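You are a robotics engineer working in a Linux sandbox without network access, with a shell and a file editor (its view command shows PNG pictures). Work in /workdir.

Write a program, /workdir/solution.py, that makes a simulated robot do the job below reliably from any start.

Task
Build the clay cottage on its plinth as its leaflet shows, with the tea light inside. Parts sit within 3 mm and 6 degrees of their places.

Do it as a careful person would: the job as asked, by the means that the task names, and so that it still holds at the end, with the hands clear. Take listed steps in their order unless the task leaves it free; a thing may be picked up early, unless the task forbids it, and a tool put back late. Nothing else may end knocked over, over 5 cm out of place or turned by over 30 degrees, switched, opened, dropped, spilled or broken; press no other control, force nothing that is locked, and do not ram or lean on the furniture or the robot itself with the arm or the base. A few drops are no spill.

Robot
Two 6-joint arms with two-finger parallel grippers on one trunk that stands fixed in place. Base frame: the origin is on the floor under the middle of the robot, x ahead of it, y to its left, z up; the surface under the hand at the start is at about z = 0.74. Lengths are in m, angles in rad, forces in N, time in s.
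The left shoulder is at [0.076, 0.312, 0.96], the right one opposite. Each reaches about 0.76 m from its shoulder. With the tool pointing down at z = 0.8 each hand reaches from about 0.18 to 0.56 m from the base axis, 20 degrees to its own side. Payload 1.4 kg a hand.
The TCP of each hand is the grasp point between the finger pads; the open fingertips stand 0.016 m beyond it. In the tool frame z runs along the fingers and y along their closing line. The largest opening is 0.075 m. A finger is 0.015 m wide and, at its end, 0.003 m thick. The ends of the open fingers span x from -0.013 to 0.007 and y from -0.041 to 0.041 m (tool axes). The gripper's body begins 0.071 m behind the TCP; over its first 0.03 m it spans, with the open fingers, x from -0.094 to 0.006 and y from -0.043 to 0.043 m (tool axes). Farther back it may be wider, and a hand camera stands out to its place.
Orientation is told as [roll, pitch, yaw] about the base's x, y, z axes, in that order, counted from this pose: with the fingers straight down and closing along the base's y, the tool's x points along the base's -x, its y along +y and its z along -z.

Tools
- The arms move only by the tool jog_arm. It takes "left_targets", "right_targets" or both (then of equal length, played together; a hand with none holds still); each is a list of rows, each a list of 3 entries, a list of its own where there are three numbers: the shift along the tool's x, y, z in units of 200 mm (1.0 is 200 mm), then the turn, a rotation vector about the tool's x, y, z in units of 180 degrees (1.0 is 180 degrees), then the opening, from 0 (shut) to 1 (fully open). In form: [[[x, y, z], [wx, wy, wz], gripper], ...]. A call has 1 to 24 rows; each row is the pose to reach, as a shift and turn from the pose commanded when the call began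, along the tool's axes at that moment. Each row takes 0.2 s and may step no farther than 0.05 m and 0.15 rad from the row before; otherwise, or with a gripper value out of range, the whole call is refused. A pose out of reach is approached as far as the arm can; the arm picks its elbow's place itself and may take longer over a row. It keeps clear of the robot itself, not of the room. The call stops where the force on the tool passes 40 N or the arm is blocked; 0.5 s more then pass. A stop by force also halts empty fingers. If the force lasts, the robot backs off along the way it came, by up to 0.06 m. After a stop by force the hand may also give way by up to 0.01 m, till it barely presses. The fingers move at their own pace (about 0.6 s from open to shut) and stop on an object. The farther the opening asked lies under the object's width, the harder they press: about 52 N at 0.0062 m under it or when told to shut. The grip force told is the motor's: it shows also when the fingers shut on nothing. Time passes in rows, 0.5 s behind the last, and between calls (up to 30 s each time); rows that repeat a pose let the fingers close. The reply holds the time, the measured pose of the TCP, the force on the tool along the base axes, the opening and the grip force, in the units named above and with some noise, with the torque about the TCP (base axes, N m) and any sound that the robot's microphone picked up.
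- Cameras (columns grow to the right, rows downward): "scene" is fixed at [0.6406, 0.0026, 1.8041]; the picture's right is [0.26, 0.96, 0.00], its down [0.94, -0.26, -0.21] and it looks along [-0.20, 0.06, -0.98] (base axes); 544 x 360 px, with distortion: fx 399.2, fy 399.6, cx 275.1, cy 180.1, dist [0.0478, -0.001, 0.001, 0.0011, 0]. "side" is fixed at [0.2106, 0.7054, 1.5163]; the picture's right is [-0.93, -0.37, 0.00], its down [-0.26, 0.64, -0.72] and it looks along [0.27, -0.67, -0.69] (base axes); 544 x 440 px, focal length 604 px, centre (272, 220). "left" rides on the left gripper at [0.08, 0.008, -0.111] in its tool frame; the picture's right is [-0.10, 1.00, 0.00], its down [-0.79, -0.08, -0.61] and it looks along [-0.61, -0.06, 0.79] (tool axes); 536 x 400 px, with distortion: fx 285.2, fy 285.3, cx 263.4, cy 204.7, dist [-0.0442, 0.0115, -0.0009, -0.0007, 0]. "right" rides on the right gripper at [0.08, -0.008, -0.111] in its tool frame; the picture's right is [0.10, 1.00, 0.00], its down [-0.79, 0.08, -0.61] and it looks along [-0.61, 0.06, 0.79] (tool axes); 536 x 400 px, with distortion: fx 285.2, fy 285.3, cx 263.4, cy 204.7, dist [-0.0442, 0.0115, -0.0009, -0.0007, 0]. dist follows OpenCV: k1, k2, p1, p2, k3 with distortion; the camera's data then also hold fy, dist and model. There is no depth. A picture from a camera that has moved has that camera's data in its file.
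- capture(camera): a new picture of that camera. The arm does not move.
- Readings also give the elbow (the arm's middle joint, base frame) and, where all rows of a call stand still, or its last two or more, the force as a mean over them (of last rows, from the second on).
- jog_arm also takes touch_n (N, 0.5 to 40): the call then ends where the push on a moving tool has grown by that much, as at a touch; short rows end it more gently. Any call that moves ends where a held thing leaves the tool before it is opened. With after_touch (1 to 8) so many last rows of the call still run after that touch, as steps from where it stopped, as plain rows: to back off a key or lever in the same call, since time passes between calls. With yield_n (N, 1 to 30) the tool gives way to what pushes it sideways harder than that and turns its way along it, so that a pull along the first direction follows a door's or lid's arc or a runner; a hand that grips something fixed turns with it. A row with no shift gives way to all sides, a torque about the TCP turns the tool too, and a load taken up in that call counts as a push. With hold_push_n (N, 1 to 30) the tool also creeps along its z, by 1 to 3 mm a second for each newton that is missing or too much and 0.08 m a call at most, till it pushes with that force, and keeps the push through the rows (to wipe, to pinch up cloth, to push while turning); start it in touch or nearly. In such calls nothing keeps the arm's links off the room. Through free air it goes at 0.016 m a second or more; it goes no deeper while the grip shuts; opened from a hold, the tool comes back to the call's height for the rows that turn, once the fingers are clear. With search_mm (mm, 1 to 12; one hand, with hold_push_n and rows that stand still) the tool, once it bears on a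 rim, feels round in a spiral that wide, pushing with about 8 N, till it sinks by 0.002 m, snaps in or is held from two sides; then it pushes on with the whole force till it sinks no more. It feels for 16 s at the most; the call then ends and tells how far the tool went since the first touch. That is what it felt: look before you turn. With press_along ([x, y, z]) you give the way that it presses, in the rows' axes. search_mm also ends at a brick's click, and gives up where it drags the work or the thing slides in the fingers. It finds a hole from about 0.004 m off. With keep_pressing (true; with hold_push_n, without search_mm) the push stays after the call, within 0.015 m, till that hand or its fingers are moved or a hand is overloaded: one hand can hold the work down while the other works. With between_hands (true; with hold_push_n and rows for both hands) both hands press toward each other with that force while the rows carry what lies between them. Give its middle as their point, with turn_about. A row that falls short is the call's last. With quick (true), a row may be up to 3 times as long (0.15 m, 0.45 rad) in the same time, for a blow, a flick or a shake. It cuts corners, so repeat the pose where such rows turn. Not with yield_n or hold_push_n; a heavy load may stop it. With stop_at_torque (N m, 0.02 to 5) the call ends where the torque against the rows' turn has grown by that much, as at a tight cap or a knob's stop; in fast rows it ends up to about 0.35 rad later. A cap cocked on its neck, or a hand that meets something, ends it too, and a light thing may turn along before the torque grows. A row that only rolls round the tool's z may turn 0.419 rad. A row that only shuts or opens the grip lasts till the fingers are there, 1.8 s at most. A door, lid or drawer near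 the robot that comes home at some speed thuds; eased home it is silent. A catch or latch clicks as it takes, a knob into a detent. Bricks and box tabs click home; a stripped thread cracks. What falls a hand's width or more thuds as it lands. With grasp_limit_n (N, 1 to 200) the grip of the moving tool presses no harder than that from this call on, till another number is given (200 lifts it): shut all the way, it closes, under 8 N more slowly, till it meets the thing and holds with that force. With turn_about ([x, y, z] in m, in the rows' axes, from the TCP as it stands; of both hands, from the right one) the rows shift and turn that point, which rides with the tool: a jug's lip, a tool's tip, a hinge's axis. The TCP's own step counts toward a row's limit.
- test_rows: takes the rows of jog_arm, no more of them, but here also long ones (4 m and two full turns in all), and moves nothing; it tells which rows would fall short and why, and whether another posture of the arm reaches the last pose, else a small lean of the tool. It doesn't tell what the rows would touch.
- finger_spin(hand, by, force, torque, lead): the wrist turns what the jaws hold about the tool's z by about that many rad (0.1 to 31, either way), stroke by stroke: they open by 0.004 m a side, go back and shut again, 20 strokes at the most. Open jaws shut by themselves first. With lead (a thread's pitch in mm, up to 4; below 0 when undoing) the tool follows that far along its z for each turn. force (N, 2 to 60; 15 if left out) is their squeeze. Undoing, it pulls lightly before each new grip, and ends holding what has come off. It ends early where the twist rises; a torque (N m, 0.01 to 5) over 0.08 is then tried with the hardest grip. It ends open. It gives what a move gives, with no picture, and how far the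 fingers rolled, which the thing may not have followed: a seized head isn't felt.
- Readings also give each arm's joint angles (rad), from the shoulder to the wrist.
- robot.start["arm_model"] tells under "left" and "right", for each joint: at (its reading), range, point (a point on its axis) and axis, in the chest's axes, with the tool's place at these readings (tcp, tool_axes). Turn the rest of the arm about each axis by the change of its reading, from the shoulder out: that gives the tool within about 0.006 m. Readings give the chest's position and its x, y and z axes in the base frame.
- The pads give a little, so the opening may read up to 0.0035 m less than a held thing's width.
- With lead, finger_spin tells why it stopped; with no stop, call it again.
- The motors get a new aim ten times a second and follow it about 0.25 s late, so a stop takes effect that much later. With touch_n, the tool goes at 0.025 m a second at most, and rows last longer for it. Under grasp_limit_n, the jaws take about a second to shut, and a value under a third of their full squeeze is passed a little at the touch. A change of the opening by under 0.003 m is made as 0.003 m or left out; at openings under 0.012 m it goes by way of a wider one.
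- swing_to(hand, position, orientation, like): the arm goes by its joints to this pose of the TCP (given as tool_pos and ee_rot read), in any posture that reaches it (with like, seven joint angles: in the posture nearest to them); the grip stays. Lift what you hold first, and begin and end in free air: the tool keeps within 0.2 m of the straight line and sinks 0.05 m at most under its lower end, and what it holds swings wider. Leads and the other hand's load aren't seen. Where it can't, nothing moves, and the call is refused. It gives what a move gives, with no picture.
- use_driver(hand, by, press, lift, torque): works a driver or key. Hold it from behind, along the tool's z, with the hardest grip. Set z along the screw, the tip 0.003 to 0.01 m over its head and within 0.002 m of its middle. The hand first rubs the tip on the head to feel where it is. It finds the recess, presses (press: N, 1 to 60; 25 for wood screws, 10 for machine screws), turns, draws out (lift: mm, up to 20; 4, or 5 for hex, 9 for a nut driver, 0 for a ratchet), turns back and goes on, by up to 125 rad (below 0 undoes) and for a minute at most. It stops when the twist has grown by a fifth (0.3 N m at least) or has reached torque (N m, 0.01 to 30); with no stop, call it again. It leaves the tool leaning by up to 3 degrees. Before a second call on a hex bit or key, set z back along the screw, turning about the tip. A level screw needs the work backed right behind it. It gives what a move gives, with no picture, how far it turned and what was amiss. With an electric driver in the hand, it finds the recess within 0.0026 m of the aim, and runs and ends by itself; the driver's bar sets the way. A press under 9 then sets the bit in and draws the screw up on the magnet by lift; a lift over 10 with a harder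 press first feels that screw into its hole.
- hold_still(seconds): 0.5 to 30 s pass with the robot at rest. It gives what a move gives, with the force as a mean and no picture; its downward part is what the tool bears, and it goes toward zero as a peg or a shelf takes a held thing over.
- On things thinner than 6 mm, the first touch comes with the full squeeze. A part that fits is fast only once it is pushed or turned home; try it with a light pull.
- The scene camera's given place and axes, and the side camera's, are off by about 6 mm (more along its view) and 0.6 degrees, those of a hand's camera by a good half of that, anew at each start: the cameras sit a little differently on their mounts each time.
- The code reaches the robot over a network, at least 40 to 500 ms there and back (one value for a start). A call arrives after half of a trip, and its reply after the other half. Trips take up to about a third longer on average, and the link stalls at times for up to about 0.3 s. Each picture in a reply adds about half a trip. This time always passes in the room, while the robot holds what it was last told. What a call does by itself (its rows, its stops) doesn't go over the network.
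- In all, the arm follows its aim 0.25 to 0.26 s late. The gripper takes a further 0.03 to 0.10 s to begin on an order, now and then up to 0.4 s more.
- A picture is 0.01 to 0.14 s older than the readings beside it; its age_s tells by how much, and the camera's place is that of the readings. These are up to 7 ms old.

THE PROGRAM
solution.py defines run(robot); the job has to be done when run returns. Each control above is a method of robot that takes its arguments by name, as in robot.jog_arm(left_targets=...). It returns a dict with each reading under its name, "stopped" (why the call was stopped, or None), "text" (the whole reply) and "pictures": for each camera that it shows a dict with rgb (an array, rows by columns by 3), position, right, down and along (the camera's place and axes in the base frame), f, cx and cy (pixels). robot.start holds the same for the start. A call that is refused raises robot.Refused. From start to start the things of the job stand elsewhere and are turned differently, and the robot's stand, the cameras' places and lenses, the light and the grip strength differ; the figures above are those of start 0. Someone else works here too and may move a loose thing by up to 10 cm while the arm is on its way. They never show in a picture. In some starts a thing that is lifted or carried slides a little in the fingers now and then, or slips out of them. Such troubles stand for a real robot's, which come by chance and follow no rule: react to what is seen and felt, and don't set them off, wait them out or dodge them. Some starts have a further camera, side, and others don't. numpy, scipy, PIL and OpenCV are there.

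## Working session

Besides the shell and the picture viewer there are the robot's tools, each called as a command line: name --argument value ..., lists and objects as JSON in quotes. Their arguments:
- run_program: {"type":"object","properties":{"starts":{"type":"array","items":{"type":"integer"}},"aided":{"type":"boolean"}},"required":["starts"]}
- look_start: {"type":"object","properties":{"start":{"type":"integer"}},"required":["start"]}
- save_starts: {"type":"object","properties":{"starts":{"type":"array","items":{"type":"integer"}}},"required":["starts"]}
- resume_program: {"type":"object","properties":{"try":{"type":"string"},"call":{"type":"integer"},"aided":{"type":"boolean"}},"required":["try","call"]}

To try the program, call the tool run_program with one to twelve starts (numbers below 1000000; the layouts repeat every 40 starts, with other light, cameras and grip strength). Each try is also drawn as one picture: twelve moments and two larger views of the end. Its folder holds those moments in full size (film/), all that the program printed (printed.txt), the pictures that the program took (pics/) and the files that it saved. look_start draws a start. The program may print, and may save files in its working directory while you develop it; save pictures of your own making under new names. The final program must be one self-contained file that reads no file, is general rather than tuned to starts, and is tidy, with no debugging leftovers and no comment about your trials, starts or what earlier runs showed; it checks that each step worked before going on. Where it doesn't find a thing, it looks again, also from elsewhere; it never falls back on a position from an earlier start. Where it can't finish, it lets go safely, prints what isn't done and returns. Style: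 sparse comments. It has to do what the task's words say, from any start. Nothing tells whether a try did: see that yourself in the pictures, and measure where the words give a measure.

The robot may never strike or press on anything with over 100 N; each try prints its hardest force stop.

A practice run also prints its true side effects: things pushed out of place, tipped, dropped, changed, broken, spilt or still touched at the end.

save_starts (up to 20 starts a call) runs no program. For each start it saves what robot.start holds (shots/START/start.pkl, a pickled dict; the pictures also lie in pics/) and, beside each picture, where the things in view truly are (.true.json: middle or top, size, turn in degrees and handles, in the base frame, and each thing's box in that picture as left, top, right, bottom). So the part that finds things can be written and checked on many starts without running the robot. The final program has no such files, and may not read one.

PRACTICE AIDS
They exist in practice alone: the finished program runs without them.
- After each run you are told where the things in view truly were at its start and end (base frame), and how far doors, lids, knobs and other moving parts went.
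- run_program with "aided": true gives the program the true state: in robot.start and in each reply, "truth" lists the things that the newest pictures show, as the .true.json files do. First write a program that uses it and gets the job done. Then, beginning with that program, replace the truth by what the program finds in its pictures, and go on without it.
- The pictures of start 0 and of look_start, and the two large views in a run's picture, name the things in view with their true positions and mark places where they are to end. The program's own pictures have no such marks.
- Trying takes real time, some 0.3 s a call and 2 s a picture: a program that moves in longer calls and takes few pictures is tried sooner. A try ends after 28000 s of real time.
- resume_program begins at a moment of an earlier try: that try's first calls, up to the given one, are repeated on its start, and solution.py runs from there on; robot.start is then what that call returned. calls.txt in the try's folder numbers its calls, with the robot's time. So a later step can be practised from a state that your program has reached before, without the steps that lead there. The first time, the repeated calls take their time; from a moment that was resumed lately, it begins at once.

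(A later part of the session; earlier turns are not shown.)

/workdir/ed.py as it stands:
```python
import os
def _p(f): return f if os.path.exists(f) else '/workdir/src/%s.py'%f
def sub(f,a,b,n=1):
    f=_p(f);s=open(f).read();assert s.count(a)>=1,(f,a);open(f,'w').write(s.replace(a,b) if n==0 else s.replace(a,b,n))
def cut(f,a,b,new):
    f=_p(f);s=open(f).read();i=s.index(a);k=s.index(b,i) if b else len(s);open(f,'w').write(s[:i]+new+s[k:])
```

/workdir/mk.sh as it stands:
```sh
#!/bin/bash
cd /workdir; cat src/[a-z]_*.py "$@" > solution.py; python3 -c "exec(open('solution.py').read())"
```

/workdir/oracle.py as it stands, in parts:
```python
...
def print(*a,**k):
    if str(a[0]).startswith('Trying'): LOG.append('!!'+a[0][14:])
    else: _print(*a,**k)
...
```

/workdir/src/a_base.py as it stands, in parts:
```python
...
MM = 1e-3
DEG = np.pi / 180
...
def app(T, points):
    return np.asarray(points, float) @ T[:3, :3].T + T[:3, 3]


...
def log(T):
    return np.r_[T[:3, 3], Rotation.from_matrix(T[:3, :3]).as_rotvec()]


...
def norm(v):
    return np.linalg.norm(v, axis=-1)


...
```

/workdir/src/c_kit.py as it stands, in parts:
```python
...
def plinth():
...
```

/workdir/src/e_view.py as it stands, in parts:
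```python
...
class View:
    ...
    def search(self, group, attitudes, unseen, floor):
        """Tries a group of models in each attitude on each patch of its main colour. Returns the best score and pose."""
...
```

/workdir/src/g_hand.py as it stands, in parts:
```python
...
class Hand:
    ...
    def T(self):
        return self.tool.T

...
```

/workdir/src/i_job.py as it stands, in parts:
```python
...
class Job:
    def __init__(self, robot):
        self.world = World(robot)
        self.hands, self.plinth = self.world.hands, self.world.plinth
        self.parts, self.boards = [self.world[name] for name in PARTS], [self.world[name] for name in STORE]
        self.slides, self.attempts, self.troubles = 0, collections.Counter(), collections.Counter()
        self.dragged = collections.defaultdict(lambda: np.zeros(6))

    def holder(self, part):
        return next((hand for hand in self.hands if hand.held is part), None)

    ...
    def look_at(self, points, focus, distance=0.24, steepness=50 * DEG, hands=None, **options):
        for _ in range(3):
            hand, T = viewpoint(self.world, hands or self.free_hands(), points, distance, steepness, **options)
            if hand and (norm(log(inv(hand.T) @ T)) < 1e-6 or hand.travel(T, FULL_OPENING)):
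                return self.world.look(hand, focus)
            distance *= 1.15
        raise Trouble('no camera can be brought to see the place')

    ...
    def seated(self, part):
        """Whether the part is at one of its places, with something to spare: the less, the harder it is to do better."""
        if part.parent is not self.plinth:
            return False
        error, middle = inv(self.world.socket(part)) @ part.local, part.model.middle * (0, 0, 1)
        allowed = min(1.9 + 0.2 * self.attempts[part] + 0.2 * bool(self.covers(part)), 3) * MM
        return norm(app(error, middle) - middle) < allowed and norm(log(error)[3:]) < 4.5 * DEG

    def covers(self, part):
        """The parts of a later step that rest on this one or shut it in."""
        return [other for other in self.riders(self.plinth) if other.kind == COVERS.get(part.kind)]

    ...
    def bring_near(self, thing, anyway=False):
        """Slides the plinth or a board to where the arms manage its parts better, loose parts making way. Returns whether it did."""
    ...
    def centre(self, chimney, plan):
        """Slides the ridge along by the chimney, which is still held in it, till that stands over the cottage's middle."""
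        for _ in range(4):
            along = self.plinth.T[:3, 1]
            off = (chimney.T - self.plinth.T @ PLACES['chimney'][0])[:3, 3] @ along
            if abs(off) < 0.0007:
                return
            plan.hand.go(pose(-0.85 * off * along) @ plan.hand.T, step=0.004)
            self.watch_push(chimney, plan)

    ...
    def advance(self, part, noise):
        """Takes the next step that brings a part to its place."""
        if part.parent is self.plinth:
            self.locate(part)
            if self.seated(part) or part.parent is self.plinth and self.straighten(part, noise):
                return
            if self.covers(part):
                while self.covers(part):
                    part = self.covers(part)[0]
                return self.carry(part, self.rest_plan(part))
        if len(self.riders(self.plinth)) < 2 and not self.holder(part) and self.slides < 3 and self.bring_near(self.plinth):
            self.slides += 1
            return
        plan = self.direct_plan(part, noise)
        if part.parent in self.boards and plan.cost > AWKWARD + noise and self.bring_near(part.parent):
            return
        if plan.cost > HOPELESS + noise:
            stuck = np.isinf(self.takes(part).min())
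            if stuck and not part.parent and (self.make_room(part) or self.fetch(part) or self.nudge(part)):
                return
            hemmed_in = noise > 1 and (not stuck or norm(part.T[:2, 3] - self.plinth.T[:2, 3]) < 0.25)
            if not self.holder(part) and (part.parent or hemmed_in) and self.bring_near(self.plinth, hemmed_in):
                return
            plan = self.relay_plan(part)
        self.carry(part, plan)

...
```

```bash
cd /workdir && sed -n '/DONE roof/,/DONE chimney/p' runs/040_start360/log.txt | grep "DONE\|FEEL\|OPEN\|final \(doorway\|roof\|ridge\|window\)\|STRAIGHT\|IN \|MOVED\|at\[.*chi:" | cut -c1-230 | tail -42; echo; for r in 365 382; do sed -n '/IN rid/,/DONE chimney/p' runs/040_start$r/log.txt | grep "DONE\|FEEL\|OPEN\|final \(ridge\)\|STRAIGHT\|IN \|at\[.*chi:" | cut -c1-200 | awk '/DONE ridge|OPEN|final/{print} /FEEL chi/{f=1} f{print}'; echo; done
```

```text
1429   OPEN r1 [-0.5  0.4  2.5] [-1.9  1.9  0.7]
1432   #258 L at[-1.6 1.6 -0.2 0.3 2.1 0.4]  PL:174/0.95/1.00 r1:119/0.80/0.97 MOVED r1[0.7 2.0 -0.1 0.2 1.0 0.4]
1432   #259 R at[0.2 1.8 0.1 0.2 1.5 0.2] lag[ 1.1 -0.3  0. ] PL:142/0.93/0.99 r1:275/0.97/0.94 MOVED r1[1.8 0.1 0.4 -0.1 -0.6 -0.2]
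1432 DONE roof 1 [0.2 1.8 0.1 0.2 1.5 0.2] True
1489   final doorway gable [0.3 0.3 -0.4 0.6 -0.0 -0.1]
1489   final window gable [-0.1 0.3 -0.3 0.1 -0.0 0.3]
1489   final roof 1 [0.2 1.9 0.0 0.0 1.1 0.3]
1489   final roof 2 [-0.3 -0.1 -0.0 -0.0 0.1 -0.0]
1489   final ridge [192.1 -94.8 -80.5 0.2 0.2 -48.4]
1550   FEEL rid 0/1/0 (-0.3 0.3 11.9 t0.1 l0.1) (-0.5 1.1 4.8 t0.1 l-0.2) (-0.4 -0.2 -1.4 t0.1 l0.3) seen (0.3 1.3 -0.2 t0.1 l0.2) pl 0.0
1563   FEEL rid 0/1/0 (0.4 0.1 12.2 t0.1 l0.2) (-0.4 -1.7 2.1 t0.1 l0.1) (-0.8 -2.1 -0.9 t0.1 l0.2) seen (0.3 -1.6 0.1 t0.0 l0.3) pl 0.1
1576   FEEL rid 0/1/0 (0.1 -0.0 10.8 t0.1 l0.1) (0.5 -0.1 3.9 t0.1 l0.1) (0.0 0.0 -0.4 t0.1 l0.1) seen (-0.1 -0.0 0.1 t0.1 l0.3) pl 0.0
1576 IN rid 12 3
1580   OPEN rid [ 0.6 -0.3  1.9] [-0.2  1.3  1.8]
1583 DONE ridge [-0.2 0.6 -0.3 0.3 0.2 0.1] True
1589 STRAIGHTEN roof 1 [0.6 2.7 -0.4 0.4 1.4 0.4]
1606   #293 R at[-0.9 2.4 -0.8 0.3 -2.7 -0.1] lag[ 0.4  1.6 -0.1] PL:75/0.99/1.00 r1:92/0.87/0.90 MOVED r1[-1.6 -0.1 -0.6 -0.0 -3.8 -0.4]
1617   OPEN r1 [-1.5  0.3  0. ] [ 0.4  0.  -0.2]
1625   #295 R at[0.5 2.7 -1.5 0.4 -0.3 0.6]  PL:49/0.96/1.00 r1:309/0.81/0.95 MOVED r1[0.5 2.7 -1.5 0.4 -0.3 0.6]
1625 STRAIGHTEN roof 1 [0.5 2.9 -1.6 0.4 -0.2 0.6]
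1651   OPEN r1 [-0.5  0.8 -0.1] [ 0.4 -1.1 -0.9]
1661   #303 R at[0.2 2.1 -0.3 0.3 0.4 0.4]  PL:152/0.94/0.99 r1:372/0.79/0.96 MOVED r1[0.2 2.1 -0.3 0.3 0.4 0.4]
1720   final doorway gable [0.0 -0.1 -0.3 1.4 0.0 -0.2]
1720   final window gable [-0.0 -0.2 -0.1 -0.8 0.1 0.0]
1720   final roof 1 [0.3 2.3 -0.4 0.2 -0.2 0.3]
1720   final roof 2 [0.3 -0.6 -0.4 -0.1 0.1 0.0]
1720   final ridge [0.5 -0.1 -0.2 0.1 0.0 -0.6]
1753   #314 R  lag[ 0.6 -1.5 -3.9] PL:337/0.96/1.00 chi:91/0.90/0.98 MOVED chi[-1.2 -0.9 -1.0 -1.4 0.8 0.0]
1758   #315 L at[-1.3 0.9 38.6 0.0 0.6 -0.5]  PL:459/0.94/1.00 chi:33/0.94/0.85
1758   #316 R at[-1.3 -0.1 38.4 -0.3 0.2 -0.6] lag[-0.  -0.5  2.7] PL:149/0.90/1.00 chi:93/0.72/0.90
1761   #317 L at[1.5 -0.4 20.8 -0.1 -0.4 -0.7]  PL:459/0.93/1.00 chi:31/0.75/1.00
1761   #318 R at[1.5 0.0 19.9 -0.3 -0.7 -0.7] lag[ 0.  -0.1 -2.6] PL:167/0.86/0.99 chi:91/0.74/0.90
1764   #319 L at[0.6 0.3 11.6 0.2 0.2 -0.6]  PL:465/0.93/1.00 chi:34/0.77/0.90
1764   #320 R at[0.5 0.2 11.2 -0.1 -0.1 -0.6] lag[ 0.5  0.3 -1.5] PL:168/0.85/0.99 chi:91/0.72/0.92
1771   #321 L at[0.0 0.7 -0.2 -0.3 0.3 -0.8]  PL:459/0.93/1.00 chi:23/0.83/0.94
1771   #322 R at[-0.0 0.5 -0.7 -0.3 -0.0 -0.7] lag[0.9 0.1 1.1] PL:173/0.84/0.99 chi:80/0.70/0.89
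1771   FEEL chi 180/1/0 (-0.2 0.3 11.5 t0.2 l-0.1) (0.7 -0.3 3.3 t-0.1 l-0.2) (0.4 -0.2 -0.7 t-0.0 l-0.2) seen (0.4 0.0 -0.3 t0.3 l-0.4) pl 0.0
1771 IN chi 11 1
1775   OPEN chi [0.4 0.1 0.7] [-0.7 -0.1  1.3]
1778   #323 L at[0.3 0.4 -0.4 0.1 0.2 -0.7]  PL:464/0.90/1.00 chi:139/0.87/0.96
1778   #324 R at[0.2 0.6 -0.4 0.1 0.2 -0.7] lag[1.  1.2 0.5] PL:132/0.96/1.00 chi:95/0.98/0.96
1778 DONE chimney [0.2 0.6 -0.4 0.1 0.2 -0.7] True

1140   OPEN rid [ 0.3  0.6 -0.1] [-0.   0.   0.5]
1142 DONE ridge [-0.2 -0.4 -0.2 0.2 0.1 0.1] True
1185   final ridge [-0.2 -0.3 -0.2 0.2 -0.1 0.2]
1247   FEEL chi 160/1/0 (-1.0 -0.4 12.6 t-0.1 l-0.1) (0.5 0.5 4.5 t-0.2 l-0.1) (-0.3 -0.5 -0.4 t0.0 l0.2) seen (-0.0 -0.5 0.4 t-0.1 l0.1) pl 0.0
1247 IN chi 11 1
1250   #238 L at[0.9 0.9 -0.0 0.3 0.7 0.1]  PL:275/0.94/1.00 chi:31/0.70/0.97
1250   #239 R at[1.3 0.9 0.2 0.0 0.4 0.2] lag[-1.5 -0.5  1.8] PL:289/0.94/0.99 chi:75/0.68/0.78
1252   #240 L at[-0.0 1.1 0.8 0.2 0.8 0.1]  PL:273/0.94/0.99 chi:30/0.73/0.94
1252   #241 R at[0.7 0.8 1.0 -0.1 0.3 0.2] lag[-0.8 -0.3  2.7] PL:293/0.93/0.98 chi:75/0.71/0.80
1255   #242 L at[0.3 1.3 0.8 0.1 0.6 0.1]  PL:275/0.95/1.00 chi:34/0.78/0.94
1255   #243 R at[0.7 0.9 1.1 -0.1 0.4 0.2] lag[-0.9 -0.3  1.8] PL:295/0.92/0.99 chi:76/0.69/0.79
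1258   #244 L at[0.1 1.4 0.7 0.1 0.6 0.1]  PL:274/0.94/1.00 chi:33/0.78/0.96
1258   #245 R at[0.6 0.9 1.0 -0.1 0.4 0.2] lag[-0.6 -0.2  1.7] PL:296/0.93/0.99 chi:76/0.68/0.80
1261   OPEN chi [-0.4  0.5 -0.1] [ 0.4 -0.6  1.8]
1261   OPEN chi [-0.4  0.5 -0.1] [ 0.4 -0.6  1.8]
1264   #246 L at[1.8 0.8 -0.4 -0.6 0.2 0.2]  PL:273/0.94/1.00 chi:136/0.86/0.94
1264   #247 R at[1.7 0.9 -0.4 -0.4 0.3 0.2] lag[-0.9 -0.8 -0.6] PL:272/0.97/0.99 chi:89/0.87/0.94
1264 DONE chimney [1.7 0.9 -0.4 -0.4 0.3 0.2] True

 971   OPEN rid [-0.5  0.7  0.5] [-0.8  0.8  2.6]
 974 DONE ridge [0.9 1.1 -0.2 0.2 -0.1 0.2] True
1024   final ridge [0.9 1.2 -0.2 0.2 -0.1 -0.0]
1086   FEEL chi -180/1/0 (0.9 0.0 11.8 t-0.2 l-0.3) (0.3 -0.6 3.6 t0.0 l0.0) (-0.4 0.5 -0.1 t0.0 l-0.1) seen (-0.3 -0.4 0.4 t0.4 l-0.0) pl 0.0
1086 IN chi 11 1
1088   #250 L at[-0.5 0.7 0.4 -0.1 0.0 -0.0]  PL:96/0.95/1.00 chi:26/0.91/1.00
1088   #251 R at[-0.8 1.4 -0.1 -0.1 -0.1 -0.0]  PL:143/0.81/0.96 chi:82/0.71/0.90
1090   #252 L at[-0.7 1.1 0.1 -0.1 -0.1 -0.1]  PL:96/0.94/0.99 chi:26/0.91/1.00
1090   #253 R at[-0.7 1.4 -0.1 -0.2 -0.1 0.0]  PL:143/0.80/0.97 chi:81/0.72/0.90
1092   #254 L at[-0.7 1.1 0.1 -0.2 -0.1 -0.1]  PL:95/0.95/1.00 chi:26/0.91/1.00
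1092   #255 R at[-0.6 1.4 -0.1 -0.1 -0.0 0.0]  PL:143/0.79/0.97 chi:80/0.72/0.90
1094   #256 L at[-0.6 1.0 0.1 -0.1 -0.1 -0.0]  PL:97/0.94/1.00 chi:26/0.91/1.00
1094   #257 R at[-0.5 1.4 -0.0 -0.2 -0.1 0.0]  PL:143/0.79/0.97 chi:80/0.71/0.91
1097   OPEN chi [-0.2  0.3 -0.4] [ 0.  -0.1  0. ]
1097   OPEN chi [-0.2  0.3 -0.4] [ 0.  -0.1  0. ]
1099   #258 L at[-0.9 1.1 -0.4 0.1 0.4 0.0]  PL:102/0.94/1.00 chi:137/0.87/0.97
1099   #259 R at[-1.0 1.4 -0.6 -0.1 0.5 0.0]  PL:120/0.97/1.00 chi:111/0.91/0.96
1099 DONE chimney [-1.0 1.4 -0.6 -0.1 0.5 0.0] True
```

```bash
cd /workdir && cat > roofs.py <<'E'
import glob,re,sys
for d in sorted(sum([glob.glob('runs/'+a+'*') for a in sys.argv[1:]],[])):
    out=[];fin={}
    for l in open(d+'/log.txt'):
        v=re.search(r'\[(.*?)\]',l)
        f=lambda k:v[1].split()[k]
        if m:=re.search(r'DONE roof (\d)',l):
            if abs(float(f(0)))<20: out.append('r%s:%s'%(m[1],f(1)))
        elif 'DONE ridge' in l: out.append('RID:%s'%f(1))
        elif 'DONE chimney' in l: out.append('CHI:%.1f'%(float(f(0))**2+float(f(1))**2)**.5)
        elif m:=re.search(r'STRAIGHTEN (\w+ ?\w*) \[',l): out.append('S(%s %s'%(m[1],f(1) if 'gable' not in l else 'l'+f(3)))
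        elif 'straightened' in l: out[-1]+='>%s)'%(f(1) if 'gable' not in out[-1] else f(3))
        elif m:=re.search(r'final (roof \d|ridge|chimney|doorway|window)',l): fin[m[1]]=f(3) if m[1] in('doorway','window') else f(1) if m[1]!='chimney' else '%.1f'%(float(f(0))**2+float(f(1))**2)**.5
    print(d[5:8],d[-3:],*out,'|',*fin.values())
E
python3 roofs.py 038_ 039_ 040_
```

```text
038 163 r1:0.9 r2:-1.7 RID:1.2 CHI:0.2 S(roof 2 -2.4>-0.7) | -0.3 -0.5 1.1 -0.5 -0.6 1.0
038 165 S(window gable l0.0>-0.4) r2:-0.1 r1:1.6 RID:-0.7 CHI:1.5 S(roof 1 2.7>2.7) S(roof 1 2.8>1.7) | 0.6 -0.3 0.7 -0.3 -1.0 2.4
038 167 r1:0.0 r2:-1.1 RID:-1.3 CHI:2.1 | 0.2 0.3 0.3 -1.5 -1.5 2.1
038 169 r2:0.6 r1:0.2 RID:-0.3 CHI:1.1 | 0.8 -0.3 0.5 0.6 -1.4 1.7
038 173 |
038 175 r1:0.6 r2:0.2 RID:0.0 CHI:0.9 | 0.6 -0.3 0.2 0.3 -1.2 1.2
038 177 r2:-0.5 r1:-1.7 S(roof 1 -2.4>-1.2) RID:-1.1 CHI:1.6 | -0.4 -0.9 -1.4 1.0 -1.5 2.2
038 179 r1:-1.2 r2:1.8 S(roof 2 2.3>2.1) S(roof 2 2.1>2.6) S(roof 2 2.7>-1.2) RID:-1.0 CHI:0.5 | -0.6 1.5 -1.6 -0.5 -0.0 0.3
038 184 r1:1.5 r2:-2.0 S(roof 2 -2.1>-1.1) RID:0.1 CHI:1.4 | -0.7 -0.3 1.4 -0.9 0.8 1.8
038 192 r1:1.7 r2:0.2 RID:-1.5 S(ridge -1.8>-1.2) CHI:1.1 S(roof 1 2.4>2.5) S(roof 1 2.8>1.7) | -1.2 -0.3 1.1 0.0 -2.6 2.1
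038 199 r1:-0.9 r2:-0.4 RID:2.0 S(ridge 2.2>0.2) CHI:1.8 | -0.2 0.8 -0.2 -0.4 1.8 2.0
038 308 r1:0.7 r2:0.4 RID:0.4 CHI:0.5 | -0.3 0.5 0.8 0.1 -0.3 0.7
039 173 r2:0.9 r1:1.3 RID:0.9 CHI:2.2 | -0.9 -0.3 1.7 0.6 1.1 2.1
039 321 r1:0.1 r2:-0.9 RID:1.4 CHI:1.8 S(roof 2 -2.0>0.1) S(round tree -0.2>-0.0) | -0.5 -0.4 0.9 0.4 1.2 1.5
039 323 r2:0.1 r1:-0.4 RID:-0.8 CHI:1.5 | 0.3 -0.3 -0.9 0.9 -0.7 1.5
039 327 r2:-0.4 r1:0.0 RID:0.5 CHI:1.2 | -0.7 0.5 -0.1 0.5 -1.3 1.7
039 330 r1:0.9 r2:-0.7 RID:1.8 S(ridge 2.2>2.2) RID:0.3 S(roof 1 2.1>0.4) CHI:1.6 | -0.4 0.4 -0.5 -0.7 -0.3 1.3
039 337 r2:1.7 r1:-3.4 S(roof 1 -3.4>-3.4) r1:-0.6 S(roof 2 3.2>3.2) r2:0.5 RID:0.0 CHI:0.9 | 0.6 -1.5 -1.0 1.1 0.7 1.0
039 342 r1:0.7 r2:-0.3 RID:0.8 CHI:1.8 | -0.6 -0.3 1.4 -0.8 1.8 1.9
039 345 r2:0.5 r1:-1.2 RID:1.0 CHI:1.4 | 0.7 -0.3 -0.5 1.0 1.6 1.8
039 348 r1:-0.0 r2:0.3 RID:0.2 CHI:1.1 | -0.1 0.5 -0.1 0.6 -0.2 1.2
039 352 r1:-0.1 r2:-0.8 RID:0.2 CHI:0.5 | -0.3 -0.6 0.5 -1.6 -1.3 1.4
039 356 r2:-0.0 r1:1.1 RID:0.1 CHI:0.7 | -0.6 0.2 0.9 0.1 -0.4 1.2
039 359 r1:-170.9 r1:-0.2 r2:0.4 RID:-0.4 CHI:1.0 | 0.2 0.4 0.0 0.3 -0.7 0.8
040 360 r2:-0.4 r1:1.8 RID:0.6 S(roof 1 2.7>2.7) S(roof 1 2.9>2.1) CHI:0.6 S(roof 1 2.6>2.7) S(roof 1 2.8>2.9) | 2.4 -0.5 2.6 0.7 -1.7 1.7
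040 362 r1:-0.1 r2:-0.1 RID:-0.1 CHI:1.0 | -0.5 0.2 -0.6 0.4 -0.4 0.8
040 364 r2:-0.9 r1:-1.5 RID:0.9 CHI:1.6 | -0.3 0.2 -1.1 -0.6 0.5 1.4
040 365 r1:-0.4 r2:0.3 RID:-0.4 CHI:1.9 | 0.3 -0.5 -0.8 0.7 -1.8 2.0
040 367 r2:0.2 r1:-0.5 RID:-0.4 CHI:1.4 | -0.8 0.2 -1.0 0.7 0.4 1.4
040 368 r1:-0.0 r2:1.4 RID:0.1 S(roof 2 2.5>1.9) CHI:1.4 S(roof 2 2.8>3.2) S(roof 2 3.2>3.0) S(roof 2 3.0>1.6) S(ridge 3.1>-1.1) | -1.5 -0.9 0.7 1.2 -0.5 0.5
040 371 r1:-0.5 r2:-0.7 RID:0.0 CHI:1.7 | -0.5 0.2 -0.0 -0.7 -1.3 1.4
040 374 r2:-1.0 r1:0.3 RID:0.3 CHI:0.9 | -0.8 -0.1 0.2 -0.8 -0.4 0.9
040 378 r1:-0.9 r2:-0.1 RID:-0.5 CHI:1.1 | -0.4 -0.6 -0.8 0.4 -0.7 1.5
040 382 r1:-0.4 r2:-0.9 RID:1.1 CHI:1.7 | -0.3 -0.5 -0.4 -1.0 1.4 1.9
040 392 r1:-0.7 | -0.7 -0.2 -23.6 -244.4 -144.3 249.5
040 399 r1:-0.5 r2:-0.7 RID:-0.0 CHI:0.7 | -0.9 0.2 -0.0 -0.5 -0.6 1.1
```

```bash
cd /workdir && for r in 362 367 368 371 382; do grep -B3 -A7 "is not where" runs/040_start$r/log.txt | grep -v "LOCATE\|found plinth" | cut -c1-170; echo; done
```

```text
 179 GRASP tea light left cost 0.1 pitch 8 [306. 194. 740.] take [-0. -1. 23.]
 185   #22 L to[-13.4 0.1 -97.7 0.1 0.3 0.2] lag[ 1.6 -0.9  0.2] tea:147/0.96/1.00
 189   #23 L to[-7.1 -0.3 -42.7 -0.3 -0.2 -0.2] lag[2.5 0.  1.4] PL:16/1.00/1.00 tea:154/0.00/0.00
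 189 TROUBLE in grasp the tea light is not where it was
 212   #24 R   PL:951/0.96/1.00 tea:149/0.00/0.00
 218   #25 R   tea:156/0.00/0.00
 229   #26 S   PL:1205/0.97/1.00
 236   #27 L   PL:746/0.97/1.00 tea:158/0.94/0.99

1017 GRASP roof 1 right cost 1.5 pitch 22 [586. -90. 740.] take [-0. -4. 17.]
1026   #194 R to[-41.8 -0.2 -98.1 1.3 -8.1 -0.5] lag[ 0.5 -2.3  4.3] r1:204/0.85/0.90
1032   #195 R to[-16.7 -0.1 -41.0 0.0 -0.0 -0.1] lag[ 2.  -1.5  2.6] r1:311/0.13/0.00
1032 TROUBLE in grasp the roof is not where it was
1060   #196 L   PL:407/0.91/0.99
1069   #197 R   PL:62/0.98/1.00 r1:325/0.15/0.00
1088   #198 S   PL:487/0.92/0.99
1098   #199 R   PL:160/0.98/1.00 r1:323/0.92/0.95

 779 GRASP roof 2 right cost 3.0 pitch 39 [ 642. -151.  739.] take [ 8. -0. 23.]
 784   #168 R to[-62.6 0.3 -76.8 -0.2 -0.3 -0.1] lag[ 1.2 -1.2  3.9] r2:144/0.99/0.92
 789   #169 R to[-28.7 0.0 -35.9 -0.1 -0.2 -0.1] lag[ 2.1 -0.4  5.6] r2:317/0.05/0.14
 789 TROUBLE in grasp the roof is not where it was
 812   #170 L   PL:323/0.88/0.99 r2:332/0.02/0.17
 828   #171 R   r2:339/0.10/0.12
 837   #172 S   PL:456/0.93/0.98 w2:127/0.52/0.95
 846   #173 R   r2:307/0.95/0.93

 808 GRASP roof 2 right cost 0.4 pitch 31 [ 626. -169.  739.] take [ 7. -0. 24.]
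 816   #165 R to[-50.8 -0.4 -86.2 4.9 -6.3 -2.6] lag[-0.7 -1.5  2.9] r2:133/0.99/0.92
 820   #166 R to[-23.7 0.3 -40.3 0.0 -0.2 0.0] lag[ 0.6 -1.4  4.4] r2:308/0.06/0.01
 820 TROUBLE in grasp the roof is not where it was
 845   #167 L   PL:324/0.86/0.99 r2:324/0.08/0.11
 852   #168 R   r2:344/0.00/0.00
 867   #169 S   PL:560/0.95/0.99
 874   #170 R   r2:348/0.94/0.94

 635 GRASP roof 1 right cost 1.0 pitch 15 [ 577. -190.  740.] take [ 5. -0. 25.]
 642   #146 R to[-26.8 -0.4 -91.3 6.3 -4.8 -1.4] lag[ 0.2 -1.9  1.7] PL:354/0.96/1.00 r1:331/0.99/0.95
 645   #147 R to[-12.2 0.1 -42.9 -0.2 0.1 -0.1] lag[1.2 0.2 2.3] PL:262/0.98/1.00 r1:333/0.00/0.12
 645 TROUBLE in grasp the roof is not where it was
 671   #148 R   PL:306/0.87/1.00
 675   #149 R   PL:87/1.00/1.00 r1:289/0.00/0.12
 682   #150 S   PL:595/0.92/0.99
 689   #151 R   PL:381/0.98/1.00 r1:313/0.93/0.92 MOVED r1[-1.8 -0.5 0.4 -0.0 0.2 -0.2]
```

```bash
cd /workdir && python3 - <<'E'
from ed import *
sub('i_job','''        allowed = min(1.9 + 0.2 * self.attempts[part] + 0.2 * bool(self.covers(part)), 3) * MM
        return norm(app(error, middle) - middle) < allowed and norm(log(error)[3:]) < 4.5 * DEG
''','''        off, covered = (app(error, middle) - middle) / MM, bool(self.covers(part))
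        allowed = min(1.9 + 0.2 * self.attempts[part] + 0.3 * covered, 3)
        lengthwise = allowed - 0.7 * (part.kind == 'roof' and not covered)
        return norm(off) < allowed and abs(off[1]) < lengthwise and norm(log(error)[3:]) < 4.5 * DEG
''')
sub('i_job','''        for _ in range(4):
            along = self.plinth.T[:3, 1]''','''        for _ in range(3):
            along = self.plinth.T[:3, 1]''')
sub('i_job','''            if abs(off) < 0.0007:''','''            if abs(off) < 0.0012:''')
sub('i_job','''self.slides, self.attempts, self.troubles = 0, collections.Counter(), collections.Counter()''','''self.slides, self.attempts, self.troubles = (collections.Counter() for _ in range(3))''')
sub('i_job','''not self.holder(part) and self.slides < 3 and self.bring_near(self.plinth):
            self.slides += 1
''','''not self.holder(part) and self.slides[self.plinth] < 3 and self.bring_near(self.plinth):
            self.slides[self.plinth] += 1
''')
sub('i_job','''            hemmed_in = noise > 1 and (not stuck or norm(part.T[:2, 3] - self.plinth.T[:2, 3]) < 0.25)
            if not self.holder(part) and (part.parent or hemmed_in) and self.bring_near(self.plinth, hemmed_in):
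                return
''','''            hemmed_in = self.troubles[part] > 2 + 2 * self.slides[part] and (not stuck or norm(part.T[:2, 3] - self.plinth.T[:2, 3]) < 0.25)
            if not self.holder(part) and (part.parent or hemmed_in) and self.bring_near(self.plinth, hemmed_in):
                self.slides[part] += hemmed_in
                return
''')
E
grep -n "slides" src/*.py oracle.py dev_live.py | cut -c1-120; ./mk.sh dev_live.py; (python3 oracle.py "[32]" > o1.txt 2>&1 & python3 oracle.py "[39]" > o2.txt 2>&1; wait); cat o1.txt o2.txt | cut -c1-600
```

```text
src/i_job.py:20:        self.slides, self.attempts, self.troubles = (collections.Counter() for _ in range(3))
src/i_job.py:591:        if len(self.riders(self.plinth)) < 2 and not self.holder(part) and self.slides[self.plinth] < 3
src/i_job.py:592:            self.slides[self.plinth] += 1
src/i_job.py:601:            hemmed_in = self.troubles[part] > 2 + 2 * self.slides[part] and (not stuck or norm(part.T[:
src/i_job.py:603:                self.slides[part] += hemmed_in
32 OK [([0.0, 0.0], 0), ([0.0, 0.0], 0)] cpu 107 sim 904 looks 258 calls 371 (NOWATCH) teat:L0.1/15 dooe:L0.2/15 wine:L0.8/38 wal1:L2.2/30 wal2:L2.2/30 fene:L0.9/22>23 (w45,25) door:L2.7/53 roo1:R0.7/8>43 RELAY roo2:R3.7/53 roo2:L0.6/0>35 (NOWATCH) (NOWATCH) (w49,10) ride:L1.9/15 (NOWATCH) (NOWATCH) (w50,26) chiy:L0.9/30 roue:R0.9/-8 (NOWATCH) (NOWATCH) (NOWATCH) popr:L0.9/37>38
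39 OK [([-6.0, -5.0], 0), ([0.0, 0.0], 0), ([-90.0, 0.0], 0)] cpu 145 sim 1096 looks 280 calls 451 SLIDE plin [-66, -7] -12 plih:L0.1/8 teat:L0.1/8 SLIDE slot [-64, -18] 0 wal1:L1.1/7 dooe:L0.2/8 (NOWATCH) wine:L0.3/23 (w43,23) wal1:L2.2/30 (w44,23) wal2:L2.2/30 fene:L1.8/45 door:L0.4/0 SLIDE slot [58, 13] 0 slod:L0.9/8 RELAY roo1:R6.3/53 roo1:R0.6/23>-13 FETCH SLIDE roof [-90, 0] 0 roo2:R1.9/57 roo2:R0.7/38>3 ride:R1.0/8 chiy:R0.4/8 (NOWATCH) (w42,22) roue:R0.5/0 popr:R0.3/0
```

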